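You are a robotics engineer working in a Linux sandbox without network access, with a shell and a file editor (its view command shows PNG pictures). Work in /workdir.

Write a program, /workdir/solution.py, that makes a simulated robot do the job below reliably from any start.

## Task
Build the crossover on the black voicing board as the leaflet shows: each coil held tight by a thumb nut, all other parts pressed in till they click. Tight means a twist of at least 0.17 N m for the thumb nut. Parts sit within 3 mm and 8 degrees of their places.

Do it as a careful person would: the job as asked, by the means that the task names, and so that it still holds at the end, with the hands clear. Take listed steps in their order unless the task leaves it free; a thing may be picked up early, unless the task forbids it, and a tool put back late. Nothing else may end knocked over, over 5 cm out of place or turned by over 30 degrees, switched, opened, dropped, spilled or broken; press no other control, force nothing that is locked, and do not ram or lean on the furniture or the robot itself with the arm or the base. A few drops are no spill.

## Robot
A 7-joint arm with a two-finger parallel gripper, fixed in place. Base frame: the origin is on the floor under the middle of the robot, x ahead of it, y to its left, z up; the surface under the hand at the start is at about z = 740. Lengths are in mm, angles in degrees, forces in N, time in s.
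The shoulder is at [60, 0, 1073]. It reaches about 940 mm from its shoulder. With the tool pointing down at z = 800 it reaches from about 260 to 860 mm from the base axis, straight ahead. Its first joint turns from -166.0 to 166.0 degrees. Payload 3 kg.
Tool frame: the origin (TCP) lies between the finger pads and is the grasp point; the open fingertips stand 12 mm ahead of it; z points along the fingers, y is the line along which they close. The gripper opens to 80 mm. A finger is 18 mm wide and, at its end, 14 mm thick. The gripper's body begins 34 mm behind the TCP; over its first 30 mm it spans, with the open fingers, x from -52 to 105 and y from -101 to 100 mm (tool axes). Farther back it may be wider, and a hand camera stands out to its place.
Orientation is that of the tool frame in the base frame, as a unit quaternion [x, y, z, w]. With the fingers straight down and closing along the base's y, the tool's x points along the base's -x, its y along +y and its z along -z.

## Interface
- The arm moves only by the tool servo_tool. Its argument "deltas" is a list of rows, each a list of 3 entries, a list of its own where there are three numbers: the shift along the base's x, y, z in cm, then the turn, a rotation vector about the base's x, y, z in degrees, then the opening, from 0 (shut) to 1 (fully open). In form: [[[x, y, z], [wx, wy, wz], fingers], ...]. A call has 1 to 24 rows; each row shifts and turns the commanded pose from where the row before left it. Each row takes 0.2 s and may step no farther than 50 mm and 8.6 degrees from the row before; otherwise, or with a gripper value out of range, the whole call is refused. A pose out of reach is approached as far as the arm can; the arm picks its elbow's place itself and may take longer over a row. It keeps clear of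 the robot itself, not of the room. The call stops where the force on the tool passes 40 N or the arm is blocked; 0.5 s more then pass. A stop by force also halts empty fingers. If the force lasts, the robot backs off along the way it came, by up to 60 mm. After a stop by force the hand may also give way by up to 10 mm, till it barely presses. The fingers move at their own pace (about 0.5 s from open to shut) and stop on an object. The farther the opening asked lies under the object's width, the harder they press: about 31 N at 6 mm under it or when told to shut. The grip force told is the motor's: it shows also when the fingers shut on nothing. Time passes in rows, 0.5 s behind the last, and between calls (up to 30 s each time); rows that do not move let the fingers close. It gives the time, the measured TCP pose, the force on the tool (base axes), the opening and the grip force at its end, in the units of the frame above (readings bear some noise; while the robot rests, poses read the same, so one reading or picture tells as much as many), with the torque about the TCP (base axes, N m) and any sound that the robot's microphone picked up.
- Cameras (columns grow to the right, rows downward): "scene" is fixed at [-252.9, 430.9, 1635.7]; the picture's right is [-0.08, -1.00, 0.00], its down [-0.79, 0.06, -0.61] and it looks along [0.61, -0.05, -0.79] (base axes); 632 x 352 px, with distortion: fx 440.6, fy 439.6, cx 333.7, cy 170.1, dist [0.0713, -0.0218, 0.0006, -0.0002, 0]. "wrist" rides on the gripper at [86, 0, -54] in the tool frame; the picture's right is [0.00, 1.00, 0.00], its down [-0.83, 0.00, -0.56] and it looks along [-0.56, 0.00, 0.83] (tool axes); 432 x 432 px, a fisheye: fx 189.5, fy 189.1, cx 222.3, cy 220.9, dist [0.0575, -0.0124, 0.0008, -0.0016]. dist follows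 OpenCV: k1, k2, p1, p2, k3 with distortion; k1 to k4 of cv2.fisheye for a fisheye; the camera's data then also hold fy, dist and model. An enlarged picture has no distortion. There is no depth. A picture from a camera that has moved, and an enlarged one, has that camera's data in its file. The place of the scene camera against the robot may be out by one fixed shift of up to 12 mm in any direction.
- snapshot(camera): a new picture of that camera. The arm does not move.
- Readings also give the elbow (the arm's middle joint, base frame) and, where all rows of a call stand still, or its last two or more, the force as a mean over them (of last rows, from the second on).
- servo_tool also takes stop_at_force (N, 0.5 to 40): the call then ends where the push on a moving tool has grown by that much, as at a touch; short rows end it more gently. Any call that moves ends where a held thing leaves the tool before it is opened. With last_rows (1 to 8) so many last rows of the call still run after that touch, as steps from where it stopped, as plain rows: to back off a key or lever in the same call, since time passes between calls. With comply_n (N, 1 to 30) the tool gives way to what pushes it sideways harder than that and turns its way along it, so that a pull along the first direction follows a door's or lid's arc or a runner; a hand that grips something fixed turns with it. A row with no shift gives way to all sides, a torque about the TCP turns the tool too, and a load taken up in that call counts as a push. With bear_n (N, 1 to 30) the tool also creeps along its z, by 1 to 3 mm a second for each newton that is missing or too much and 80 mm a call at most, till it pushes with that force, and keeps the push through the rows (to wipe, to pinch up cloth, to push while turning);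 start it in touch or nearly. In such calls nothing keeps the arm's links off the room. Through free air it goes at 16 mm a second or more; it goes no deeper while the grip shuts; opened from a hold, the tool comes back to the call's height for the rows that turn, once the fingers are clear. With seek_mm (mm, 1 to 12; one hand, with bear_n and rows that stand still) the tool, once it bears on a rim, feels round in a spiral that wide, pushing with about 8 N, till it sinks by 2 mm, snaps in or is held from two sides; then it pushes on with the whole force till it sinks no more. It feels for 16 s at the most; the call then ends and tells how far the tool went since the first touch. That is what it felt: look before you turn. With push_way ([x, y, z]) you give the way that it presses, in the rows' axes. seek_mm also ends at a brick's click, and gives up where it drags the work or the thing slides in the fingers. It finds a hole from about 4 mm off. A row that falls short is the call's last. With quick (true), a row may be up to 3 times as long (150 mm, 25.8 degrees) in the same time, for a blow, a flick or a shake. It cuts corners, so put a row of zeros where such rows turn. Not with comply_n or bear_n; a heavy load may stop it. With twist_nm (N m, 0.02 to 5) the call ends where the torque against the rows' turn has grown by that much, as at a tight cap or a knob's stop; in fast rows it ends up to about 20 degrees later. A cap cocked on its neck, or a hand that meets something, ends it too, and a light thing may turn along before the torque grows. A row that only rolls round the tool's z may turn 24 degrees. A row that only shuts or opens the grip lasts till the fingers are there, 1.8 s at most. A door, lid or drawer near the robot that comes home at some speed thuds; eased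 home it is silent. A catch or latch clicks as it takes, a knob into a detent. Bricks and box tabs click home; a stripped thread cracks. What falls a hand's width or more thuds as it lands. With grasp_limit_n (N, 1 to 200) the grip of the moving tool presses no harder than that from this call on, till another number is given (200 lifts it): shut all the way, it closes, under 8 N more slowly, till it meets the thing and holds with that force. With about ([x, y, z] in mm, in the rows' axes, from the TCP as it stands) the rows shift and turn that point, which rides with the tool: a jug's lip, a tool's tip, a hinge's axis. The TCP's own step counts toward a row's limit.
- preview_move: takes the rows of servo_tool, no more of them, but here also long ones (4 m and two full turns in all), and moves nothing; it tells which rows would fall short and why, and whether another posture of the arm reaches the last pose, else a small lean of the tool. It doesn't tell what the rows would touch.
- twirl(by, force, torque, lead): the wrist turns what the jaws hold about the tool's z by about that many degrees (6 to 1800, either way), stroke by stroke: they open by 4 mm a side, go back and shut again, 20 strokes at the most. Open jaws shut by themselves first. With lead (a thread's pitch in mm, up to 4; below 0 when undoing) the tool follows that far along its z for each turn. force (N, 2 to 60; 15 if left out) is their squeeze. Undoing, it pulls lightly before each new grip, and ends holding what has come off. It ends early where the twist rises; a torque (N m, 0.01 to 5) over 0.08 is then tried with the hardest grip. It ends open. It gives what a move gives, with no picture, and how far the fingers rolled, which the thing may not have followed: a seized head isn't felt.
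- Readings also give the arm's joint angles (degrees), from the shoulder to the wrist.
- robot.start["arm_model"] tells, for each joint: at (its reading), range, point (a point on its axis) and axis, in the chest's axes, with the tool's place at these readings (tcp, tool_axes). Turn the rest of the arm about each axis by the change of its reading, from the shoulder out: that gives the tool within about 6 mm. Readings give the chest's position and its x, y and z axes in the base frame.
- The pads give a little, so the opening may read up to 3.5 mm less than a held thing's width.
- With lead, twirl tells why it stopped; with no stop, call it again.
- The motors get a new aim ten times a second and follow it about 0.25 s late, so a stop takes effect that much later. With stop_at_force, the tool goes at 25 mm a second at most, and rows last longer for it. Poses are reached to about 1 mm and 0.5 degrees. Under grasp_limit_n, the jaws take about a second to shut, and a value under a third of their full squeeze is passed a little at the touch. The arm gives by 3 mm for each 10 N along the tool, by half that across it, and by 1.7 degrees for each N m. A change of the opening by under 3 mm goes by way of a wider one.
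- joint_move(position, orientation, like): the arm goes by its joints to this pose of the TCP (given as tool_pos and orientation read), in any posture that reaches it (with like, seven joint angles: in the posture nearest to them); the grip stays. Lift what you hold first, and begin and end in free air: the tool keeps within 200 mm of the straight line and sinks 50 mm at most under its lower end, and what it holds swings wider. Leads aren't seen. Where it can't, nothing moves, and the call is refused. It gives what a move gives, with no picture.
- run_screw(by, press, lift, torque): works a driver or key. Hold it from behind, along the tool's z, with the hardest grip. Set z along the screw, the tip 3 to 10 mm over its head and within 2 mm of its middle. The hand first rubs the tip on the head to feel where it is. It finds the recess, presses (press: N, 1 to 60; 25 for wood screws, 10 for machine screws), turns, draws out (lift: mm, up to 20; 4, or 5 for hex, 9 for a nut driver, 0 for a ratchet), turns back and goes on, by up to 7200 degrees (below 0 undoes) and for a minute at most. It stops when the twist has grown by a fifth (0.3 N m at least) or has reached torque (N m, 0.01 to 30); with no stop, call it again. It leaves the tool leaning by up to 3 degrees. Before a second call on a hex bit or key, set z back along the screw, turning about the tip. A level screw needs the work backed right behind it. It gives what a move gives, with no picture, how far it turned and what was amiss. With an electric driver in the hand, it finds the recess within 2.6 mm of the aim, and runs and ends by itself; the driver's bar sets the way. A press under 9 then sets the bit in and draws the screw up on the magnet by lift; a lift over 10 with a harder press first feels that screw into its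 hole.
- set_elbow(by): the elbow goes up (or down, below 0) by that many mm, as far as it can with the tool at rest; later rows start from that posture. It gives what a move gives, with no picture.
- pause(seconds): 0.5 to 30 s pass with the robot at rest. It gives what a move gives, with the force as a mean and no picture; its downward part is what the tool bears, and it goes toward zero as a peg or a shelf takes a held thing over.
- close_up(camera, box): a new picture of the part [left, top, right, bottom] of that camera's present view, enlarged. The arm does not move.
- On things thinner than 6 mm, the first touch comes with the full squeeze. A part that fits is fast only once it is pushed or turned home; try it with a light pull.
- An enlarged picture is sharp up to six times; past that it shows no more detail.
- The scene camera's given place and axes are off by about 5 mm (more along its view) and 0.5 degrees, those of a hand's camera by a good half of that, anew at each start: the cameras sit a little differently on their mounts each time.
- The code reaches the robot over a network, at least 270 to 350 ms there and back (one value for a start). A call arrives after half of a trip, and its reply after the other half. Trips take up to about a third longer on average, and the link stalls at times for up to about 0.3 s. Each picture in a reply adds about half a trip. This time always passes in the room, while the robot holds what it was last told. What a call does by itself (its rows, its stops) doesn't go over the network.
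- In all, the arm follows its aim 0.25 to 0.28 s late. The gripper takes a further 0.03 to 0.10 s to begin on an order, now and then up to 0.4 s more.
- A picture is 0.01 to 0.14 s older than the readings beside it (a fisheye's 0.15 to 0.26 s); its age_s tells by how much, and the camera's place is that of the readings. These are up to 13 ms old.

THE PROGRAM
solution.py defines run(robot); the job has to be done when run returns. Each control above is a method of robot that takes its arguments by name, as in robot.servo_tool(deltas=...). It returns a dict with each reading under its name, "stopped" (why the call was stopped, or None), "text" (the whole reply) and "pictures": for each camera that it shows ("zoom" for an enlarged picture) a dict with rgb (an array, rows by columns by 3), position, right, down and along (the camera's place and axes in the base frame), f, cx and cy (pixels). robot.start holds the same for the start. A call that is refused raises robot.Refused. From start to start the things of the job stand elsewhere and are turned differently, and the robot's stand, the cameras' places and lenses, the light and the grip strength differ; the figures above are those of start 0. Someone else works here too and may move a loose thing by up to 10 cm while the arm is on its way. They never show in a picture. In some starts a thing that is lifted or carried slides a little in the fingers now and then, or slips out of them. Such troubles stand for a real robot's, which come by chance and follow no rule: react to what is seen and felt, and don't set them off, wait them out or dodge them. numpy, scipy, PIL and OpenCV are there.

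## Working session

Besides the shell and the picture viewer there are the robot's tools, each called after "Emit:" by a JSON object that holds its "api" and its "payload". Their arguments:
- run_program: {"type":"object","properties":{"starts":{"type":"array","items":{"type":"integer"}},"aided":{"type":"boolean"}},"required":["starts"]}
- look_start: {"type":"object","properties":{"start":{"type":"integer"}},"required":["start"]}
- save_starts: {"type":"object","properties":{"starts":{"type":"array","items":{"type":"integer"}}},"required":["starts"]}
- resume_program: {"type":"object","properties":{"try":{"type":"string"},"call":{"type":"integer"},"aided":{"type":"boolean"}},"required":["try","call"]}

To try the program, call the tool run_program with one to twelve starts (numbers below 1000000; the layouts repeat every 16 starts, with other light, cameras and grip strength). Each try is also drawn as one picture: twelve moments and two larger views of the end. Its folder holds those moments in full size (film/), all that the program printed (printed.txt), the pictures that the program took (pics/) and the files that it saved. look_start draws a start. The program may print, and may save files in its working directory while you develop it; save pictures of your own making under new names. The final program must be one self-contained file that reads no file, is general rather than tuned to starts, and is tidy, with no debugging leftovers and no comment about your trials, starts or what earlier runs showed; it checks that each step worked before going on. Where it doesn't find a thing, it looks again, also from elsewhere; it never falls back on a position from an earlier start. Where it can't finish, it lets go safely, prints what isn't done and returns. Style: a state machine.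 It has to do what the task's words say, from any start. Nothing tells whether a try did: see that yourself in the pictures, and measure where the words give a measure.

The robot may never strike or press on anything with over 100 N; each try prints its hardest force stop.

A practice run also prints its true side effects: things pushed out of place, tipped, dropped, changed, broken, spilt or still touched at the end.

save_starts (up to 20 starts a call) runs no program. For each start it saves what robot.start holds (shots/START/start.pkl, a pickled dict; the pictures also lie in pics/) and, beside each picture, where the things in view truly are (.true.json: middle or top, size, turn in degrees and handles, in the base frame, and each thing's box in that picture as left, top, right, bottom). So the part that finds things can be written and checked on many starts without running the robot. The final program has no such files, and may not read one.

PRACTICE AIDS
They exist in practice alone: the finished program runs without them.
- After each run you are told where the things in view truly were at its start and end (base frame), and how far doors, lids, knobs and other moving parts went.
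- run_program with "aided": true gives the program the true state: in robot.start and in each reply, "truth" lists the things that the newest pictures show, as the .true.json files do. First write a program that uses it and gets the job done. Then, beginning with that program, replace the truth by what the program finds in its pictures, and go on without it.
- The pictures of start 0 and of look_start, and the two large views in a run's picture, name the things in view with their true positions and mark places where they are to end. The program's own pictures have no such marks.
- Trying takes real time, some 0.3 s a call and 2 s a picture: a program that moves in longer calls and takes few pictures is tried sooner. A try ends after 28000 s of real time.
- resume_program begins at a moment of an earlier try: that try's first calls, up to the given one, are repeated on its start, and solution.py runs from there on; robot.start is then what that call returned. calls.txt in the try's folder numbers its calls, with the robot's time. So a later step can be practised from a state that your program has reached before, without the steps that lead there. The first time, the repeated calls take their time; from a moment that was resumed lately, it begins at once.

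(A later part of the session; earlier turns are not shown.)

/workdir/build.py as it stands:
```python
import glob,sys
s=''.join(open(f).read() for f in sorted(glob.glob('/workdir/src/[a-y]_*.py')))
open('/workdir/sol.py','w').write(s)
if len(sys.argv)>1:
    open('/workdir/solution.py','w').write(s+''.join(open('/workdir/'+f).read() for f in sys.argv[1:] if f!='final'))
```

Emit:
{"api": "run_program", "payload": {"starts": [56,59,62,67,68,76,80,81,82,83,84,85], "aided": true}}

```text
start 56: the program ran to its end; ended at 1571 s after 574 calls; force stops 0; side effects: none; picture: runs/042_start56/film.png
truly, at the start (base frame, mm): cream coil middle [272.0, 829.0, 753.0], turned 75.0 degrees; orange coil middle [255.0, 705.0, 751.0], turned 55.0 degrees; grey coil middle [150.0, 653.0, 749.0], turned 66.0 degrees; white resistor middle [116.0, 582.0, 746.0], turned -103.0 degrees; green resistor middle [150.0, 450.0, 746.0], turned -29.0 degrees; white resistor middle [346.0, 296.0, 746.0], turned 19.0 degrees; terminal block middle [525.0, 88.0, 752.0], turned 42.0 degrees; terminal block middle [395.0, 210.0, 752.0], turned 158.0 degrees; terminal block middle [476.0, 250.0, 752.0], turned 169.0 degrees; thumb nut middle [264.0, 431.0, 747.0], turned -13.0 degrees; thumb nut middle [172.0, 498.0, 747.0], turned -69.0 degrees; thumb nut middle [91.0, 628.0, 747.0], turned 45.0 degrees; red capacitor middle [621.0, 369.0, 767.0], turned -45.0 degrees; blue capacitor middle [670.0, 320.0, 764.0], turned -45.0 degrees; yellow capacitor middle [631.0, 284.0, 762.0], turned -45.0 degrees; round capacitor middle [582.0, 333.0, 770.0], turned -45.0 degrees
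truly, at the end (base frame, mm): cream coil middle [361.0, 607.0, 771.0], turned 26.0 degrees; orange coil middle [420.0, 548.0, 769.0], turned 6.0 degrees; grey coil middle [470.0, 499.0, 767.0], turned 136.0 degrees; white resistor middle [399.0, 389.0, 769.0], turned -45.0 degrees; green resistor middle [349.0, 439.0, 768.0], turned -45.0 degrees; white resistor middle [300.0, 488.0, 768.0], turned 135.0 degrees; terminal block middle [453.0, 352.0, 770.0], turned 135.0 degrees; terminal block middle [264.0, 549.0, 770.0], turned 134.0 degrees; terminal block middle [298.0, 583.0, 770.0], turned 135.0 degrees; thumb nut middle [362.0, 607.0, 791.0], turned -84.0 degrees; thumb nut middle [470.0, 499.0, 784.0], turned -21.0 degrees; thumb nut middle [421.0, 548.0, 787.0], turned -28.0 degrees; red capacitor middle [339.0, 537.0, 779.0], turned -45.0 degrees; blue capacitor middle [386.0, 489.0, 776.0], turned -45.0 degrees; yellow capacitor middle [427.0, 449.0, 774.0], turned -45.0 degrees; round capacitor middle [526.0, 445.0, 782.0], turned -45.0 degrees
left 0 cpu 58 min 31 MB 284 elbow,j3 [1056.8, 58.2]

start 59: the program ran to its end; ended at 1784 s after 636 calls; force stops 0; side effects: none; picture: runs/042_start59/film.png
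truly, at the start (base frame, mm): cream coil middle [170.0, 795.0, 753.0], turned 123.0 degrees; orange coil middle [286.0, 797.0, 751.0], turned 27.0 degrees; grey coil middle [34.0, 688.0, 749.0], turned -162.0 degrees; white resistor middle [210.0, 507.0, 746.0], turned -22.0 degrees; green resistor middle [317.0, 435.0, 746.0], turned 143.0 degrees; white resistor middle [383.0, 336.0, 746.0], turned -111.0 degrees; terminal block middle [664.0, 513.0, 752.0], turned 139.0 degrees; terminal block middle [573.0, 564.0, 752.0], turned 152.0 degrees; terminal block middle [372.0, 394.0, 752.0], turned 86.0 degrees; thumb nut middle [177.0, 686.0, 747.0], turned 59.0 degrees; thumb nut middle [146.0, 725.0, 747.0], turned -64.0 degrees; thumb nut middle [152.0, 541.0, 747.0], turned -98.0 degrees; red capacitor middle [621.0, 440.0, 767.0], turned -45.0 degrees; blue capacitor middle [670.0, 390.0, 764.0], turned -45.0 degrees; yellow capacitor middle [632.0, 354.0, 762.0], turned -46.0 degrees; round capacitor middle [602.0, 357.0, 767.0], turned -136.0 degrees
truly, at the end (base frame, mm): cream coil middle [362.0, 678.0, 771.0], turned 78.0 degrees; orange coil middle [420.0, 619.0, 769.0], turned -13.0 degrees; grey coil middle [471.0, 569.0, 767.0], turned 156.0 degrees; white resistor middle [399.0, 460.0, 768.0], turned -45.0 degrees; green resistor middle [349.0, 509.0, 768.0], turned 135.0 degrees; white resistor middle [300.0, 559.0, 769.0], turned -45.0 degrees; terminal block middle [453.0, 423.0, 770.0], turned -45.0 degrees; terminal block middle [264.0, 619.0, 770.0], turned 135.0 degrees; terminal block middle [298.0, 653.0, 770.0], turned 135.0 degrees; thumb nut middle [470.0, 569.0, 784.0], turned 22.0 degrees; thumb nut middle [421.0, 619.0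, 787.0], turned -109.0 degrees; thumb nut middle [362.0, 677.0, 791.0], turned 163.0 degrees; red capacitor middle [338.0, 607.0, 780.0], turned -45.0 degrees; blue capacitor middle [386.0, 560.0, 776.0], turned -45.0 degrees; yellow capacitor middle [427.0, 519.0, 774.0], turned -45.0 degrees; round capacitor middle [525.0, 516.0, 782.0], turned -45.0 degrees
left 0 cpu 73 min 35 MB 296 elbow,j3 [1075.6, 66.0]

start 62: the program ran to its end; ended at 1579 s after 538 calls; force stops 0; side effects: none; picture: runs/042_start62/film.png
truly, at the start (base frame, mm): cream coil middle [266.0, 775.0, 753.0], turned 173.0 degrees; orange coil middle [238.0, 648.0, 751.0], turned -8.0 degrees; grey coil middle [114.0, 682.0, 749.0], turned 55.0 degrees; white resistor middle [248.0, 274.0, 746.0], turned 57.0 degrees; green resistor middle [51.0, 426.0, 746.0], turned -26.0 degrees; white resistor middle [161.0, 332.0, 746.0], turned -64.0 degrees; terminal block middle [300.0, 241.0, 752.0], turned 73.0 degrees; terminal block middle [500.0, -15.0, 752.0], turned -31.0 degrees; terminal block middle [406.0, 199.0, 752.0], turned 108.0 degrees; thumb nut middle [167.0, 584.0, 747.0], turned 4.0 degrees; thumb nut middle [128.0, 402.0, 747.0], turned 154.0 degrees; thumb nut middle [65.0, 620.0, 747.0], turned 158.0 degrees; red capacitor middle [550.0, 298.0, 767.0], turned -45.0 degrees; blue capacitor middle [600.0, 249.0, 764.0], turned -45.0 degrees; yellow capacitor middle [561.0, 213.0, 762.0], turned -45.0 degrees; round capacitor middle [518.0, 176.0, 768.0], turned 72.0 degrees
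truly, at the end (base frame, mm): cream coil middle [291.0, 536.0, 771.0], turned -172.0 degrees; orange coil middle [350.0, 478.0, 769.0], turned -56.0 degrees; grey coil middle [400.0, 427.0, 767.0], turned 72.0 degrees; white resistor middle [229.0, 417.0, 768.0], turned 135.0 degrees; green resistor middle [279.0, 368.0, 768.0], turned -45.0 degrees; white resistor middle [328.0, 318.0, 769.0], turned -45.0 degrees; terminal block middle [382.0, 281.0, 770.0], turned 134.0 degrees; terminal block middle [228.0, 512.0, 770.0], turned -45.0 degrees; terminal block middle [194.0, 478.0, 770.0], turned 135.0 degrees; thumb nut middle [400.0, 428.0, 784.0], turned 54.0 degrees; thumb nut middle [350.0, 477.0, 787.0], turned 52.0 degrees; red capacitor middle [268.0, 466.0, 779.0], turned -45.0 degrees; blue capacitor middle [315.0, 418.0, 776.0], turned -45.0 degrees; yellow capacitor middle [357.0, 377.0, 774.0], turned -45.0 degrees; round capacitor middle [455.0, 375.0, 782.0], turned -45.0 degrees; round capacitor middle [413.0, 332.0, 782.0], turned -45.0 degrees
left 0 cpu 55 min 34 MB 280 elbow,j3 [1130.6, 121.7]

start 67: the program ran to its end; ended at 2085 s after 799 calls; force stops 0; side effects: none; picture: runs/042_start67/film.png
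truly, at the start (base frame, mm): cream coil middle [267.0, 806.0, 753.0], turned 125.0 degrees; orange coil middle [235.0, 672.0, 751.0], turned -43.0 degrees; grey coil middle [95.0, 718.0, 749.0], turned -14.0 degrees; white resistor middle [181.0, 565.0, 746.0], turned -173.0 degrees; green resistor middle [262.0, 322.0, 746.0], turned -168.0 degrees; white resistor middle [528.0, 79.0, 746.0], turned 19.0 degrees; terminal block middle [426.0, 184.0, 752.0], turned -40.0 degrees; terminal block middle [418.0, 244.0, 752.0], turned -4.0 degrees; terminal block middle [293.0, 269.0, 752.0], turned -87.0 degrees; thumb nut middle [125.0, 618.0, 747.0], turned 170.0 degrees; thumb nut middle [141.0, 419.0, 747.0], turned 9.0 degrees; thumb nut middle [96.0, 574.0, 747.0], turned -112.0 degrees; red capacitor middle [586.0, 334.0, 767.0], turned -44.0 degrees; blue capacitor middle [635.0, 284.0, 764.0], turned -45.0 degrees; yellow capacitor middle [596.0, 248.0, 762.0], turned -45.0 degrees; round capacitor middle [568.0, 305.0, 774.0], turned -36.0 degrees
truly, at the end (base frame, mm): cream coil middle [327.0, 571.0, 771.0], turned -39.0 degrees; orange coil middle [385.0, 513.0, 769.0], turned -114.0 degrees; grey coil middle [435.0, 463.0, 767.0], turned 34.0 degrees; white resistor middle [264.0, 453.0, 769.0], turned 135.0 degrees; green resistor middle [314.0, 403.0, 769.0], turned 135.0 degrees; white resistor middle [364.0, 353.0, 768.0], turned 135.0 degrees; terminal block middle [417.0, 317.0, 770.0], turned -45.0 degrees; terminal block middle [229.0, 513.0, 770.0], turned -46.0 degrees; terminal block middle [263.0, 547.0, 770.0], turned -45.0 degrees; thumb nut middle [327.0, 571.0, 791.0], turned 70.0 degrees; thumb nut middle [435.0, 463.0, 784.0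], turned -63.0 degrees; thumb nut middle [385.0, 513.0, 787.0], turned -148.0 degrees; red capacitor middle [303.0, 501.0, 779.0], turned -45.0 degrees; blue capacitor middle [351.0, 454.0, 777.0], turned 135.0 degrees; yellow capacitor middle [391.0, 413.0, 773.0], turned -45.0 degrees; round capacitor middle [448.0, 367.0, 782.0], turned 135.0 degrees
left 0 cpu 93 min 40 MB 324 elbow,j3 [1083.1, 134.0]

start 68: the program ran to its end; ended at 2246 s after 767 calls; force stops 0; side effects: none; picture: runs/042_start68/film.png
truly, at the start (base frame, mm): cream coil middle [545.0, 447.0, 753.0], turned 102.0 degrees; orange coil middle [659.0, 322.0, 751.0], turned 97.0 degrees; grey coil middle [585.0, 349.0, 749.0], turned -80.0 degrees; white resistor middle [410.0, 456.0, 746.0], turned -125.0 degrees; green resistor middle [333.0, 17.0, 746.0], turned -52.0 degrees; white resistor middle [362.0, 100.0, 746.0], turned -100.0 degrees; terminal block middle [438.0, -155.0, 752.0], turned 62.0 degrees; terminal block middle [683.0, -107.0, 752.0], turned -145.0 degrees; terminal block middle [408.0, -232.0, 752.0], turned -13.0 degrees; thumb nut middle [450.0, 291.0, 747.0], turned 106.0 degrees; thumb nut middle [491.0, 374.0, 747.0], turned 1.0 degrees; thumb nut middle [329.0, 200.0, 747.0], turned 67.0 degrees; red capacitor middle [600.0, -128.0, 767.0], turned -90.0 degrees; blue capacitor middle [600.0, -198.0, 764.0], turned -90.0 degrees; yellow capacitor middle [547.0, -196.0, 762.0], turned -90.0 degrees; round capacitor middle [487.0, -203.0, 767.0], turned 86.0 degrees
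truly, at the end (base frame, mm): cream coil middle [585.0, 224.0, 771.0], turned 76.0 degrees; orange coil middle [585.0, 141.0, 769.0], turned -114.0 degrees; grey coil middle [584.0, 70.0, 767.0], turned -79.0 degrees; white resistor middle [457.0, 43.0, 768.0], turned -90.0 degrees; green resistor middle [457.0, 113.0, 769.0], turned 90.0 degrees; white resistor middle [457.0, 183.0, 769.0], turned -90.0 degrees; terminal block middle [523.0, 251.0, 770.0], turned 90.0 degrees; terminal block middle [469.0, -21.0, 770.0], turned -90.0 degrees; terminal block middle [475.0, 251.0, 770.0], turned 90.0 degrees; thumb nut middle [585.0, 70.0, 784.0], turned 48.0 degrees; thumb nut middle [585.0, 223.0, 791.0], turned -25.0 degrees; thumb nut middle [585.0, 140.0, 787.0], turned 172.0 degrees; red capacitor middle [519.0, 190.0, 779.0], turned -90.0 degrees; blue capacitor middle [519.0, 123.0, 776.0], turned -90.0 degrees; yellow capacitor middle [519.0, 65.0, 774.0], turned -90.0 degrees; round capacitor middle [587.0, -7.0, 782.0], turned 90.0 degrees
left 0 cpu 95 min 45 MB 322 elbow,j3 [1197.4, 132.9]

start 76: the program ran to its end; ended at 2160 s after 855 calls; force stops 0; side effects: none; picture: runs/042_start76/film.png
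truly, at the start (base frame, mm): cream coil middle [175.0, 807.0, 753.0], turned 116.0 degrees; orange coil middle [303.0, 703.0, 751.0], turned -115.0 degrees; grey coil middle [84.0, 688.0, 749.0], turned -162.0 degrees; white resistor middle [386.0, 212.0, 746.0], turned 38.0 degrees; green resistor middle [250.0, 355.0, 746.0], turned 180.0 degrees; white resistor middle [69.0, 529.0, 746.0], turned 37.0 degrees; terminal block middle [228.0, 305.0, 752.0], turned -147.0 degrees; terminal block middle [542.0, 453.0, 752.0], turned 54.0 degrees; terminal block middle [268.0, 264.0, 752.0], turned -41.0 degrees; thumb nut middle [152.0, 662.0, 747.0], turned 103.0 degrees; thumb nut middle [130.0, 470.0, 747.0], turned -159.0 degrees; thumb nut middle [52.0, 583.0, 747.0], turned -5.0 degrees; red capacitor middle [550.0, 369.0, 767.0], turned -45.0 degrees; blue capacitor middle [600.0, 320.0, 764.0], turned -45.0 degrees; yellow capacitor middle [561.0, 283.0, 762.0], turned -46.0 degrees; round capacitor middle [519.0, 310.0, 768.0], turned -137.0 degrees
truly, at the end (base frame, mm): cream coil middle [292.0, 607.0, 771.0], turned -86.0 degrees; orange coil middle [351.0, 548.0, 769.0], turned -105.0 degrees; grey coil middle [399.0, 499.0, 767.0], turned -56.0 degrees; white resistor middle [328.0, 389.0, 769.0], turned 135.0 degrees; green resistor middle [279.0, 438.0, 768.0], turned 135.0 degrees; white resistor middle [229.0, 488.0, 768.0], turned -45.0 degrees; terminal block middle [228.0, 583.0, 770.0], turned -45.0 degrees; terminal block middle [382.0, 352.0, 770.0], turned 135.0 degrees; terminal block middle [194.0, 549.0, 770.0], turned -45.0 degrees; thumb nut middle [350.0, 548.0, 787.0], turned 59.0 degrees; thumb nut middle [400.0, 499.0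, 784.0], turned -106.0 degrees; thumb nut middle [291.0, 607.0, 791.0], turned 90.0 degrees; red capacitor middle [268.0, 537.0, 779.0], turned -45.0 degrees; blue capacitor middle [315.0, 489.0, 776.0], turned -45.0 degrees; yellow capacitor middle [356.0, 449.0, 773.0], turned -45.0 degrees; round capacitor middle [413.0, 403.0, 782.0], turned 135.0 degrees
left 0 cpu 84 min 47 MB 315 elbow,j3 [1094.1, 129.7]

start 80: the program ran to its end; ended at 1962 s after 744 calls; force stops 0; side effects: none; picture: runs/042_start80/film.png
truly, at the start (base frame, mm): cream coil middle [199.0, 693.0, 753.0], turned -158.0 degrees; orange coil middle [273.0, 619.0, 751.0], turned 54.0 degrees; grey coil middle [147.0, 461.0, 749.0], turned 80.0 degrees; white resistor middle [200.0, 312.0, 746.0], turned -156.0 degrees; green resistor middle [363.0, 559.0, 746.0], turned -51.0 degrees; white resistor middle [411.0, 119.0, 746.0], turned 105.0 degrees; terminal block middle [623.0, 78.0, 752.0], turned -47.0 degrees; terminal block middle [451.0, 222.0, 752.0], turned 121.0 degrees; terminal block middle [498.0, 83.0, 752.0], turned -162.0 degrees; thumb nut middle [177.0, 517.0, 747.0], turned 141.0 degrees; thumb nut middle [117.0, 363.0, 747.0], turned 30.0 degrees; thumb nut middle [101.0, 516.0, 747.0], turned 5.0 degrees; red capacitor middle [585.0, 263.0, 767.0], turned -45.0 degrees; blue capacitor middle [635.0, 214.0, 764.0], turned -45.0 degrees; yellow capacitor middle [596.0, 177.0, 762.0], turned -45.0 degrees; round capacitor middle [547.0, 227.0, 770.0], turned -45.0 degrees
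truly, at the end (base frame, mm): cream coil middle [327.0, 501.0, 771.0], turned -139.0 degrees; orange coil middle [386.0, 442.0, 769.0], turned 127.0 degrees; grey coil middle [435.0, 393.0, 767.0], turned 152.0 degrees; white resistor middle [265.0, 382.0, 768.0], turned -45.0 degrees; green resistor middle [314.0, 332.0, 769.0], turned -45.0 degrees; white resistor middle [363.0, 283.0, 769.0], turned 135.0 degrees; terminal block middle [263.0, 477.0, 770.0], turned -45.0 degrees; terminal block middle [417.0, 246.0, 770.0], turned 135.0 degrees; terminal block middle [229.0, 443.0, 770.0], turned 135.0 degrees; thumb nut middle [327.0, 501.0, 791.0], turned 95.0 degrees; thumb nut middle [435.0, 392.0, 784.0], turned -15.0 degrees; thumb nut middle [385.0, 442.0, 787.0], turned 64.0 degrees; red capacitor middle [303.0, 431.0, 779.0], turned -45.0 degrees; blue capacitor middle [351.0, 383.0, 776.0], turned -45.0 degrees; yellow capacitor middle [392.0, 342.0, 773.0], turned -45.0 degrees; round capacitor middle [491.0, 339.0, 782.0], turned -45.0 degrees
left 0 cpu 83 min 42 MB 313 elbow,j3 [1190.6, 46.0]

start 81: the program ran to its end; ended at 1717 s after 631 calls; force stops 0; side effects: none; picture: runs/042_start81/film.png
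truly, at the start (base frame, mm): cream coil middle [233.0, 840.0, 753.0], turned -56.0 degrees; orange coil middle [297.0, 693.0, 751.0], turned -71.0 degrees; grey coil middle [100.0, 647.0, 749.0], turned -31.0 degrees; white resistor middle [157.0, 776.0, 746.0], turned 165.0 degrees; green resistor middle [290.0, 421.0, 746.0], turned 85.0 degrees; white resistor middle [501.0, 319.0, 746.0], turned -153.0 degrees; terminal block middle [410.0, 358.0, 752.0], turned -171.0 degrees; terminal block middle [635.0, 151.0, 752.0], turned -112.0 degrees; terminal block middle [735.0, 437.0, 752.0], turned -168.0 degrees; thumb nut middle [221.0, 606.0, 747.0], turned -174.0 degrees; thumb nut middle [178.0, 500.0, 747.0], turned -14.0 degrees; thumb nut middle [168.0, 625.0, 747.0], turned -36.0 degrees; red capacitor middle [656.0, 404.0, 767.0], turned -45.0 degrees; blue capacitor middle [706.0, 355.0, 764.0], turned -45.0 degrees; yellow capacitor middle [667.0, 319.0, 762.0], turned -45.0 degrees; round capacitor middle [631.0, 272.0, 767.0], turned 155.0 degrees
truly, at the end (base frame, mm): cream coil middle [397.0, 643.0, 771.0], turned -100.0 degrees; orange coil middle [457.0, 584.0, 769.0], turned -145.0 degrees; grey coil middle [506.0, 534.0, 767.0], turned 76.0 degrees; white resistor middle [434.0, 424.0, 769.0], turned 135.0 degrees; green resistor middle [385.0, 474.0, 769.0], turned 135.0 degrees; white resistor middle [335.0, 523.0, 768.0], turned -45.0 degrees; terminal block middle [488.0, 387.0, 770.0], turned 135.0 degrees; terminal block middle [300.0, 584.0, 770.0], turned 135.0 degrees; terminal block middle [334.0, 618.0, 770.0], turned 135.0 degrees; thumb nut middle [456.0, 583.0, 787.0], turned 145.0 degrees; thumb nut middle [397.0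, 642.0, 791.0], turned -57.0 degrees; thumb nut middle [506.0, 534.0, 784.0], turned -108.0 degrees; red capacitor middle [374.0, 572.0, 779.0], turned -45.0 degrees; blue capacitor middle [422.0, 524.0, 776.0], turned -45.0 degrees; yellow capacitor middle [462.0, 484.0, 774.0], turned -45.0 degrees; round capacitor middle [519.0, 439.0, 782.0], turned -45.0 degrees
left 0 cpu 77 min 37 MB 300 elbow,j3 [1064.2, 50.3]

start 82: the program ran to its end; ended at 1570 s after 576 calls; force stops 0; side effects: none; picture: runs/042_start82/film.png
truly, at the start (base frame, mm): cream coil middle [285.0, 690.0, 753.0], turned -6.0 degrees; orange coil middle [406.0, 625.0, 751.0], turned 111.0 degrees; grey coil middle [152.0, 550.0, 749.0], turned 130.0 degrees; white resistor middle [239.0, 243.0, 746.0], turned -85.0 degrees; green resistor middle [319.0, 554.0, 746.0], turned 83.0 degrees; white resistor middle [192.0, 301.0, 746.0], turned -10.0 degrees; terminal block middle [526.0, 32.0, 752.0], turned 46.0 degrees; terminal block middle [407.0, 134.0, 752.0], turned 100.0 degrees; terminal block middle [474.0, 7.0, 752.0], turned 130.0 degrees; thumb nut middle [226.0, 567.0, 747.0], turned 127.0 degrees; thumb nut middle [181.0, 425.0, 747.0], turned -80.0 degrees; thumb nut middle [114.0, 639.0, 747.0], turned -131.0 degrees; red capacitor middle [621.0, 228.0, 767.0], turned -45.0 degrees; blue capacitor middle [670.0, 178.0, 764.0], turned -45.0 degrees; yellow capacitor middle [631.0, 142.0, 762.0], turned -45.0 degrees; round capacitor middle [581.0, 226.0, 767.0], turned 9.0 degrees
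truly, at the end (base frame, mm): cream coil middle [362.0, 465.0, 771.0], turned 5.0 degrees; orange coil middle [421.0, 407.0, 769.0], turned 156.0 degrees; grey coil middle [471.0, 357.0, 767.0], turned 116.0 degrees; white resistor middle [399.0, 247.0, 768.0], turned -45.0 degrees; green resistor middle [349.0, 297.0, 769.0], turned 135.0 degrees; white resistor middle [300.0, 347.0, 768.0], turned 135.0 degrees; terminal block middle [453.0, 211.0, 770.0], turned 135.0 degrees; terminal block middle [264.0, 407.0, 770.0], turned 135.0 degrees; terminal block middle [298.0, 441.0, 770.0], turned 135.0 degrees; thumb nut middle [421.0, 407.0, 787.0], turned 84.0 degrees; thumb nut middle [362.0, 465.0, 791.0], turned -3.0 degrees; thumb nut middle [470.0, 357.0, 784.0], turned -168.0 degrees; red capacitor middle [339.0, 395.0, 779.0], turned -45.0 degrees; blue capacitor middle [386.0, 348.0, 777.0], turned -45.0 degrees; yellow capacitor middle [427.0, 307.0, 773.0], turned -45.0 degrees; round capacitor middle [483.0, 262.0, 782.0], turned -45.0 degrees
left 0 cpu 61 min 31 MB 287 elbow,j3 [1173.2, 141.4]

start 83: the program ran to its end; ended at 2986 s after 1123 calls; force stops 0; side effects: none; picture: runs/042_start83/film.png
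truly, at the start (base frame, mm): cream coil middle [267.0, 806.0, 753.0], turned 125.0 degrees; orange coil middle [235.0, 672.0, 751.0], turned -43.0 degrees; grey coil middle [95.0, 718.0, 749.0], turned -14.0 degrees; white resistor middle [181.0, 565.0, 746.0], turned -173.0 degrees; green resistor middle [262.0, 322.0, 746.0], turned -168.0 degrees; white resistor middle [528.0, 79.0, 746.0], turned 19.0 degrees; terminal block middle [426.0, 184.0, 752.0], turned -40.0 degrees; terminal block middle [418.0, 244.0, 752.0], turned -4.0 degrees; terminal block middle [293.0, 269.0, 752.0], turned -87.0 degrees; thumb nut middle [125.0, 618.0, 747.0], turned 170.0 degrees; thumb nut middle [141.0, 419.0, 747.0], turned 9.0 degrees; thumb nut middle [96.0, 574.0, 747.0], turned -112.0 degrees; red capacitor middle [586.0, 334.0, 767.0], turned -44.0 degrees; blue capacitor middle [635.0, 284.0, 764.0], turned -45.0 degrees; yellow capacitor middle [596.0, 248.0, 762.0], turned -45.0 degrees; round capacitor middle [568.0, 305.0, 774.0], turned -36.0 degrees
truly, at the end (base frame, mm): cream coil middle [327.0, 572.0, 771.0], turned 52.0 degrees; orange coil middle [385.0, 513.0, 769.0], turned 8.0 degrees; grey coil middle [435.0, 463.0, 767.0], turned 5.0 degrees; white resistor middle [364.0, 353.0, 768.0], turned 135.0 degrees; green resistor middle [314.0, 403.0, 769.0], turned -45.0 degrees; white resistor middle [264.0, 453.0, 768.0], turned 135.0 degrees; terminal block middle [417.0, 317.0, 770.0], turned -45.0 degrees; terminal block middle [229.0, 513.0, 770.0], turned -45.0 degrees; terminal block middle [263.0, 547.0, 770.0], turned 135.0 degrees; thumb nut middle [385.0, 513.0, 787.0], turned -117.0 degrees; thumb nut middle [435.0, 463.0, 784.0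], turned 0.0 degrees; thumb nut middle [327.0, 571.0, 791.0], turned -155.0 degrees; red capacitor middle [303.0, 501.0, 779.0], turned -45.0 degrees; blue capacitor middle [350.0, 454.0, 776.0], turned -45.0 degrees; yellow capacitor middle [392.0, 413.0, 773.0], turned -45.0 degrees; round capacitor middle [518.0, 269.0, 768.0], turned 154.0 degrees
left 2 cpu 133 min 55 MB 409 elbow,j3 [1036.2, 122.0]

start 84: the program ran to its end; ended at 2307 s after 975 calls; force stops 0; side effects: none; picture: runs/042_start84/film.png
truly, at the start (base frame, mm): cream coil middle [545.0, 447.0, 753.0], turned 102.0 degrees; orange coil middle [659.0, 322.0, 751.0], turned 97.0 degrees; grey coil middle [585.0, 349.0, 749.0], turned -80.0 degrees; white resistor middle [410.0, 456.0, 746.0], turned -125.0 degrees; green resistor middle [333.0, 17.0, 746.0], turned -52.0 degrees; white resistor middle [362.0, 100.0, 746.0], turned -100.0 degrees; terminal block middle [438.0, -155.0, 752.0], turned 62.0 degrees; terminal block middle [683.0, -107.0, 752.0], turned -145.0 degrees; terminal block middle [408.0, -232.0, 752.0], turned -13.0 degrees; thumb nut middle [450.0, 291.0, 747.0], turned 106.0 degrees; thumb nut middle [491.0, 374.0, 747.0], turned 1.0 degrees; thumb nut middle [329.0, 200.0, 747.0], turned 67.0 degrees; red capacitor middle [600.0, -128.0, 767.0], turned -90.0 degrees; blue capacitor middle [600.0, -198.0, 764.0], turned -90.0 degrees; yellow capacitor middle [547.0, -196.0, 762.0], turned -90.0 degrees; round capacitor middle [487.0, -203.0, 767.0], turned 86.0 degrees
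truly, at the end (base frame, mm): cream coil middle [585.0, 223.0, 771.0], turned 103.0 degrees; orange coil middle [585.0, 140.0, 769.0], turned -116.0 degrees; grey coil middle [585.0, 69.0, 767.0], turned -167.0 degrees; white resistor middle [457.0, 43.0, 768.0], turned -90.0 degrees; green resistor middle [457.0, 113.0, 768.0], turned 90.0 degrees; white resistor middle [457.0, 183.0, 768.0], turned -90.0 degrees; terminal block middle [469.0, -21.0, 770.0], turned 90.0 degrees; terminal block middle [523.0, 251.0, 770.0], turned -91.0 degrees; terminal block middle [475.0, 251.0, 770.0], turned 90.0 degrees; thumb nut middle [585.0, 70.0, 784.0], turned 142.0 degrees; thumb nut middle [585.0, 223.0, 791.0], turned 5.0 degrees; thumb nut middle [585.0, 140.0, 787.0], turned 135.0 degrees; red capacitor middle [519.0, 190.0, 779.0], turned -90.0 degrees; blue capacitor middle [519.0, 123.0, 776.0], turned -90.0 degrees; yellow capacitor middle [519.0, 65.0, 773.0], turned -90.0 degrees; round capacitor middle [526.0, -7.0, 782.0], turned -90.0 degrees
left 0 cpu 98 min 44 MB 347 elbow,j3 [1142.7, 140.2]

start 85: the program ran to its end; ended at 1631 s after 614 calls; force stops 0; side effects: none; picture: runs/042_start85/film.png
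truly, at the start (base frame, mm): cream coil middle [733.0, 493.0, 753.0], turned 167.0 degrees; orange coil middle [706.0, 346.0, 751.0], turned -74.0 degrees; grey coil middle [588.0, 465.0, 749.0], turned 10.0 degrees; white resistor middle [517.0, 551.0, 746.0], turned 23.0 degrees; green resistor middle [376.0, 266.0, 746.0], turned -85.0 degrees; white resistor middle [423.0, 92.0, 746.0], turned 88.0 degrees; terminal block middle [381.0, 117.0, 752.0], turned -29.0 degrees; terminal block middle [453.0, -69.0, 752.0], turned -96.0 degrees; terminal block middle [547.0, -261.0, 752.0], turned -171.0 degrees; thumb nut middle [624.0, 330.0, 747.0], turned -165.0 degrees; thumb nut middle [493.0, 360.0, 747.0], turned -96.0 degrees; thumb nut middle [398.0, 348.0, 747.0], turned 174.0 degrees; red capacitor middle [650.0, -128.0, 767.0], turned -90.0 degrees; blue capacitor middle [650.0, -198.0, 764.0], turned -90.0 degrees; yellow capacitor middle [597.0, -196.0, 762.0], turned -90.0 degrees; round capacitor middle [582.0, -157.0, 768.0], turned 139.0 degrees
truly, at the end (base frame, mm): cream coil middle [635.0, 223.0, 771.0], turned -100.0 degrees; orange coil middle [635.0, 140.0, 769.0], turned 170.0 degrees; grey coil middle [635.0, 70.0, 767.0], turned 73.0 degrees; white resistor middle [507.0, 43.0, 769.0], turned 90.0 degrees; green resistor middle [507.0, 113.0, 768.0], turned -90.0 degrees; white resistor middle [507.0, 183.0, 769.0], turned 90.0 degrees; terminal block middle [573.0, 251.0, 770.0], turned 90.0 degrees; terminal block middle [519.0, -21.0, 770.0], turned -90.0 degrees; terminal block middle [525.0, 251.0, 770.0], turned 90.0 degrees; thumb nut middle [635.0, 140.0, 787.0], turned 141.0 degrees; thumb nut middle [635.0, 70.0,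 784.0], turned -124.0 degrees; thumb nut middle [635.0, 223.0, 791.0], turned 84.0 degrees; red capacitor middle [569.0, 190.0, 780.0], turned -90.0 degrees; blue capacitor middle [569.0, 123.0, 777.0], turned -90.0 degrees; yellow capacitor middle [569.0, 65.0, 774.0], turned -90.0 degrees; round capacitor middle [577.0, -6.0, 782.0], turned -90.0 degrees
left 0 cpu 60 min 33 MB 287 elbow,j3 [1094.4, 120.5]
```

```bash
cd /workdir && python3 build.py final && md5sum solution.py; R=$(ls runs | tail -1 | cut -d_ -f1); for d in runs/${R}_start*; do echo "== $d $(grep -c 'in place' $d/log.txt) twirls: $(grep -E '^ +twirl' $d/log.txt | awk '{printf "%s%s ", int($3), (/asked/?"!":"")}')"; awk '/in place/{last=$1} !/^ |^>|in place/{print "  after",last,substr($0,1,80)}' $d/log.txt | uniq -c; grep -n -E "40 N|passed|blocked|crack" $d/log.txt | cut -c1-200; done
```

```text
bc219ea20c34cf8c824c583119aa8207  solution.py
== runs/042_start56 17 twirls: 828 828 530! 828 828 515! 828 828 514! 
      1   after LOW: pick: the terminal block has been moved
== runs/042_start59 17 twirls: 828 828 508! 828 828 828 2! 828 828 518! 
      1   after  pick: the white resistor has been moved
== runs/042_start62 17 twirls: 828 828 516! 828 828 682! 828 828 526! 
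== runs/042_start67 17 twirls: 828 828 516! 828 828 516! 828 828 516! 
      1   after C1: carry: stopped in row 23: the held thing left the tool; the commanded pose is no
      1   after C1: pick: the hand did not get to its place
== runs/042_start68 17 twirls: 828 828 828 90! 828 828 828 69! 828 828 828 265! 
      1   after R3: carry: stopped in row 19: the held thing left the tool; the commanded pose is no
      1   after HIGH: pick: the cream coil has been moved
      1   after L1: carry: stopped in row 7: the held thing left the tool; the commanded pose is now
      1   after L1: carry: stopped in row 8: the held thing left the tool; the commanded pose is now
== runs/042_start76 17 twirls: 828 828 515! 828 828 515! 828 828 515! 
      1   after R2: pick: the white resistor has been moved
      1   after L3: carry: stopped in row 22: the held thing left the tool; the commanded pose is no
      1   after C4: insert: the round capacitor does not go in
      5   after C4: set_down: the hand met something
      1   after C4: inspect: the round capacitor is not where it seemed to be
      1   after C4: carry: stopped in row 15: the held thing left the tool; the commanded pose is no
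== runs/042_start80 17 twirls: 828 828 515! 828 828 525! 828 828 525! 
      1   after  pick: the white resistor has been moved
      1   after C1: carry: stopped in row 10: the held thing left the tool; the commanded pose is no
== runs/042_start81 17 twirls: 828 828 508! 828 828 518! 828 828 518! 
      1   after LOW: carry: stopped in row 22: the held thing left the tool; the commanded pose is no
      1   after L3: pick: the thumb nut has been moved
      1   after L2: carry: stopped in row 1: the held thing left the tool; the commanded pose is now
== runs/042_start82 17 twirls: 828 828 525! 828 828 526! 828 828 526! 
== runs/042_start83 15 twirls: 828 828 514! 828 828 515! 828 828 626! 
     15   after C3: pick: the fingers met something
      1   after C3: not done: the round capacitor at C4
      1   after C3: not done: the round capacitor at C5
250:      servo 8 [512.7 257.  785.5] F [0.3, -0.4, 0.9] w 34.8   row 7: the arm was blocked (forearm on something outside)
268:      servo 8 [517.7 265.9 786.4] F [0.1, 0.1, -0.3] w 29.8   row 7: the arm was blocked (forearm on something outside)
284:      servo 8 [518.7 268.1 786. ] F [-0.2, 0.5, 0.5] w 29.8   row 8: the arm was blocked (forearm on something outside)
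300:      servo 8 [518.5 267.9 785.7] F [-0.4, -0.1, -1.0] w 29.8   row 8: the arm was blocked (forearm on something outside)
315:      servo 8 [518.9 267.2 787.4] F [-0.7, -1.1, -0.2] w 29.8   row 8: the arm was blocked (forearm on something outside)
331:      servo 9 [516.1 265.3 786. ] F [-0.6, -0.4, -0.1] w 29.8   row 7: the arm was blocked (forearm on something outside)
347:      servo 9 [518.3 265.3 798.6] F [0.4, 0.7, 0.5] w 29.8   row 7: the arm was blocked (forearm on something outside)
362:      servo 8 [516.6 266.  786.6] F [-0.6, 0.4, 0.0] w 29.8   row 6: the arm was blocked (forearm on something outside)
378:      servo 9 [517.8 267.  788. ] F [-0.1, 0.2, 0.9] w 29.8   row 7: the arm was blocked (forearm on something outside)
394:      servo 9 [515.7 266.2 785.5] F [0.1, -0.7, -0.1] w 29.8   row 7: the arm was blocked (forearm on something outside)
423:      servo 8 [515.4 257.  799.1] F [0.7, 0.2, -0.1] w 34.7   row 7: the arm was blocked (forearm on something outside)
438:      servo 9 [514.4 258.2 798.2] F [-0.3, -0.3, -0.3] w 34.7   row 8: the arm was blocked (forearm on something outside)
453:      servo 8 [514.  257.6 799.1] F [0.6, -0.1, 0.0] w 34.7   row 7: the arm was blocked (forearm on something outside)
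469:      servo 8 [513.8 257.9 787.2] F [-0.1, -0.1, 0.1] w 34.7   row 7: the arm was blocked (forearm on something outside)
484:      servo 8 [514.6 257.6 785.5] F [-0.1, 0.3, 0.1] w 34.7   row 8: the arm was blocked (forearm on something outside)
== runs/042_start84 17 twirls: 828 828 515! 828 828 524! 828 828 525! 
      1   after L3: carry: stopped in row 7: the held thing left the tool; the commanded pose is now
      1   after C3: pick: the hand did not get to its place
      1   after C4: carry: stopped in row 13: the held thing left the tool; the commanded pose is no
      1   after C4: carry: stopped in row 16: the held thing left the tool; the commanded pose is no
      1   after C4: inspect: the round capacitor is not where it seemed to be
== runs/042_start85 17 twirls: 828 828 515! 828 828 514! 828 828 515! 
```

```bash
cd /workdir && sed -n '228,268p' runs/042_start83/log.txt | cut -c1-210; grep -E "^ +way" runs/042_start83/log.txt | tail -6 | cut -c1-200; cat src/g_plan.py | sed -n 1,125p
```

```text
> inspect t=1354 j3=3
    scan [87, 88] round c 0.55 0s
    locate round capacitor 0.56 [251.4  46.5   9.3] yaw -173 tilt 90 TRUE [-0.7  1.   1.2] yaw -180 tilt 90 1s
> find_legs t=1364 j3=7
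    unwound [ 29. -15.   0. 146.   0.  49. -22.] 
    legs 0.51 [251.2  46.9   9.1] yaw 7 tilt 89 x [ 0.78 -0.62  0.05] TRUE [-0.5  0.6  1.4] yaw 0 tilt 90
    way aside [246.  -20.    9.4] yaw -162 tilt 90 25.0 [-0. -0.  4.] [ 597.   31. -302.  201.   -2.    6.] [ 530.   30. -302.   33.    4.   -6.] 3s
> pick t=1391 j3=4
    there 93 True 0.83 TRUE [-0.5  0.6  1.4] yaw 0 tilt 90
    w 24.0 grip [-0.11  0.    4.29]
> set_down t=1411 j3=17
      servo 8 [0.67 0.45 0.32] [ 0.5 -0.1  0.2] F [-0.3, -0.1, 0.5] w 24.0   row 6: FORCE
> inspect t=1426 j3=-4
    unwound [ 29. -15.   1. 146.   0.  49.  20.] 
    scan [94, 95] round c 0.52 0s
    locate round capacitor 0.52 [242.9 -22.    9.3] yaw 19 tilt 90 TRUE [-0.6  0.5  1.2] yaw -180 tilt 90 1s
> find_legs t=1442 j3=1
    legs 0.41 [242.6 -21.6   9.6] yaw 19 tilt 89 x [ 0.88 -0.43  0.21] TRUE [-0.3  0.1  0.9] yaw -180 tilt 90
    unwound [ 29. -15.   1. 146.   1.  49.  44.] 
    way fit 25.0 [ 0. -0. 12.] [ 520.   30. -300.  214.   33.  -49.] [ 588.   44. -278.  -11.   -6.  -29.] 0s
> pick t=1477 j3=1
    there 100 True 1.18 TRUE [-0.3  0.1  0.9] yaw -180 tilt 90
      servo 8 [512.7 257.  785.5] F [0.3, -0.4, 0.9] w 34.8   row 7: the arm was blocked (forearm on something outside)
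pick: the fingers met something
> recover t=1496 j3=-122
> look_around t=1498 j3=-119
    unwound [  36.  -15.   -6.  146.   -2.   49. -133.] 
    unwound [ 36. -15.  -1. 146.   0.  49.  45.] 
    scan [101, 102] round c 0.57, round c 0.55 1s
> inspect t=1526 j3=-16
    unwound [ 24. -15.   0. 146.   0.  49. -46.] 
    scan [103, 104] round c 0.51, round c 0.34 0s
    locate round capacitor 0.55 [242.6 -22.2   9.3] yaw 18 tilt 90 TRUE [-0.4  0.7  1.2] yaw -179 tilt 90 1s
> find_legs t=1543 j3=18
    unwound [ 28. -15.   2. 146.   1.  49. -96.] 
    legs 0.43 [242.5 -21.6   9.5] yaw 18 tilt 89 x [ 0.88 -0.44  0.21] TRUE [-0.2  0.1  1. ] yaw -180 tilt 90
    unwound [ 29. -15.   2. 146.   1.  49.  44.] 
    way fit 25.0 [-4. -0.  2.] [ 528.   30. -301.  213.   32.  -50.] [ 590.   44. -289.  -11.   -6.  -29.] 0s
> pick t=1583 j3=2
    there 109 True 1.14 TRUE [-0.2  0.1  1. ] yaw -180 tilt 90
      servo 8 [517.7 265.9 786.4] F [0.1, 0.1, -0.3] w 29.8   row 7: the arm was blocked (forearm on something outside)
    way aside [ 385.1 -120.    -5.5] yaw -75 tilt 90 25.0 [-0.  0. 10.] [ 433.   30. -311.  -10.   -1.   -5.] [ 500.   11. -311.  138.   -6.   16.] 7s
    way fit 25.0 [ 0. -0. 10.] [ 521.   30. -301.  214.   33.  -49.] [ 589.   44. -280.  -11.   -6.  -29.] 0s
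    way fit 25.0 [ 0. -0. 10.] [ 521.   30. -301.  214.   33.  -49.] [ 589.   44. -280.  -11.   -6.  -29.] 0s
    way fit 25.0 [ 0.  0. 10.] [ 521.   30. -301.  214.   33.  -49.] [ 589.   44. -280.  -11.   -6.  -29.] 0s
    way fit 25.0 [ 0.  0. 10.] [ 521.   30. -301.  214.   33.  -49.] [ 589.   44. -280.  -11.   -6.  -29.] 0s
    way fit 25.0 [ 0. -0. 10.] [ 521.   30. -301.  214.   33.  -49.] [ 589.   44. -280.  -11.   -6.  -29.] 0s


# ---------------------------------------------------------------- planning a grip

@dataclass
class Way:
    """A way to take a part to a goal: the tool's pose in the part's frame, and the width between the fingers."""
    grip: np.ndarray
    width: float
    goal: np.ndarray


def grips_across(kind, axis):
    """Tool poses that close along an axis of a part, the width there, and how poor a hold each one gives."""
    hold, ahead = (kind.body, X) if abs(axis[2]) > 0.5 else (kind.hold or kind.body, -Z)
    across = pose(np.array([np.cross(axis, ahead), axis, ahead]).T)
    spins, offsets = turn(Y, np.arange(0, 360, 7.5)), grid(span(-12, 12, 4), [0], span(-20, 0, 2))
    local = (spins[:, None] @ pose(position=offsets)).reshape(-1, 4, 4)
    face = spread(1.5, 27, 0, 27)
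    near, far = hold.crossing(place(across, face), axis)
    width = np.max(far - near)
    pad = Solid((2 * PAD[0] - 2, 1, PAD[2] - PAD[1] - 3), Z * (PAD[1] + PAD[2] - 1) / 2)
    touched = face[far - near > width - 0.15]
    contact = np.concatenate([pad.holds(place(inverse(spin), touched) - offsets[:, None]).mean(1) for spin in spins])
    contact /= contact.max()
    faults = 3 * (1 - contact) + 4 * (contact < 0.3) + np.tile(np.sum((offsets / (6, 1, 10)) ** 2, 1), len(spins))
    good = (contact > 0.2) & (place(inverse(across @ local), kind.skin)[..., 2].min(1) > PALM + 4)
    if kind.pitch and abs(axis[2]) > 0.5:
        across, width, faults = shift(z=-LEG / 2) @ across, width + LEG, faults + 8
    return across @ local[good], np.full(good.sum(), round(width, 1)), faults[good]


def grips(kind, up):
    """All grips of a part that lies with a given direction up."""
    if not kind.body.round:
        sets = [grips_across(kind, side * axis) for axis in (X, Y, Z)[:2 if kind.pitch else 3] for side in (1, -1)]
    else:
        tools, widths, faults = grips_across(kind, unit(np.cross(up, Z)) if abs(up[2]) < 0.98 else X)
        sets = [(turn(Z, roll) @ tools, widths, faults) for roll in range(0, 360, 15)]
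        sets += [grips_across(kind, Z), grips_across(kind, -Z)]
    return [np.concatenate(column) for column in zip(*sets)]


def next_rests(kind, was):
    """The directions that a part could have up when it is put down again, the better ones first."""
    if not kind.body.round:
        sides = [side * axis for axis in (Y, X) for side in (1, -1) if axis @ kind.body.half < 3 * kind.body.half.min()]
    elif abs(was[2]) > 0.98:
        sides = list(circle(8))
    else:
        sides = list(rotation(np.outer(range(-90, 90, 15), Z)) @ unit(was * (1, 1, 0)))
    sides.sort(key=lambda side: round(angle(side, was)))
    if kind in BOX_CAPACITORS and abs(was[1]) > 0.9:        # from lying flat it gets onto its end only by way of its top
        sides.insert(0, -Z)
    ups = sides if kind.pitch else [Z] if was[2] > 0.8 else [Z, *sides]
    return [up for up in ups if angle(up, was) < 125]


def effort(tools):
    """What it costs the arm to be at tool poses and to lift from them; endless where it cannot."""
    lean, slant = angle(tools[..., :3, 2], -Z), abs(tools[..., 2, 1])
    costs, usable = np.full(lean.shape, np.inf), (lean < 68) & (slant < 0.3)
    load = np.maximum(strain(tools[usable]), strain(raised(tools[usable], 70)))
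    costs[usable] = np.where(load < 1, 2 * load ** 2, np.inf)
    return costs + (lean / 25) ** 2 + (slant / 0.15) ** 2


class Room:
    """Tells where the hand fits, with some play between the fingers and the part and some margin to the rest."""

    def __init__(self, relief, play, margin):
        self.play, self.margin, self.near, self.far = play, margin, relief.widened(margin), relief.widened(3 * margin + 2)

    def fits(self, tools, widths):
        fit = np.zeros(len(tools), bool)
        for width in np.unique(widths):
            fit[widths == width] = self.near.sinking(tools[widths == width], fingers(width, self.play)) < -1.6
        fit[fit] = self.far.sinking(tools[fit], HAND) < -1.5 - self.margin
        return fit


class Planner:
    """Finds ways to move one part among all the others."""

    def __init__(self, bench, part):
        self.bench, self.part, self.relief = bench, part, bench.relief(without=part)
        self.roomy, self.tight = Room(self.relief, 5, 3), Room(self.relief, 2.5, 1)
        self.grips, self.widths, self.faults = grips(part.kind, part.frame[2, :3])

    def crowding(self, tools, widths):
        costs = np.where(self.tight.fits(tools, widths), 2.0, np.inf)
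        tight = np.flatnonzero(costs == 2)
        costs[tight[self.roomy.fits(tools[tight], widths[tight])]] = 0
        return costs

    def opening(self, tool, width):
        """How far the fingers may open at a pose, or None if they do not fit there."""
        rooms = [room for room in (self.roomy, self.tight) if room.fits(tool[None], np.array([width]))[0]]
        return width + 2 * rooms[0].play if rooms else None

    def ways(self, start, goals, skew=0):
        """Yields ways from a pose to any of some goals, the better ones first, each turned unlike those before.

        With a skew the fingers close that far askew to the part, which will do to get it out of a tight place.
        """
        tools = turn(start[2, :3], skew) @ self.grips
        widths = np.clip(np.ceil(self.part.kind.body.breadth(tools[:, :3, 1])), self.widths, self.widths + abs(skew) / 2)
        picks = self.faults + effort(start @ tools)
        tools, widths, picks = (column[np.isfinite(picks) & (widths < WIDEST - 10)] for column in (tools, widths, picks))
        totals, crowded, given = np.array([picks + effort(goal @ tools) for goal in goals]), np.full(len(tools), np.nan), []
        order = np.argsort(totals, None)[:np.isfinite(totals).sum()]
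        for batch in np.split(order, range(2000, len(order), 2000)):
            goal, grip = np.unravel_index(batch, totals.shape)
            fresh = np.unique(grip[np.isnan(crowded[grip])])
            crowded[fresh] = self.crowding(start @ tools[fresh], widths[fresh])
            goal, grip = goal[np.isfinite(crowded[grip])], grip[np.isfinite(crowded[grip])]
            ends = goals[goal] @ tools[grip]
            costs = totals[goal, grip] + crowded[grip] + self.crowding(ends, widths[grip])
            for i in np.argsort(costs)[:np.isfinite(costs).sum()]:
                if all(turned_by(tools[grip[i]], a) + turned_by(ends[i], b) > 25 for a, b in given):
                    given.append((tools[grip[i]], ends[i]))
                    yield Way(tools[grip[i]], widths[grip[i]], goals[goal[i]])

    def free_spots(self):
        """A few places on the table or the tray with nothing near them, handy for the arm and near the part."""
```

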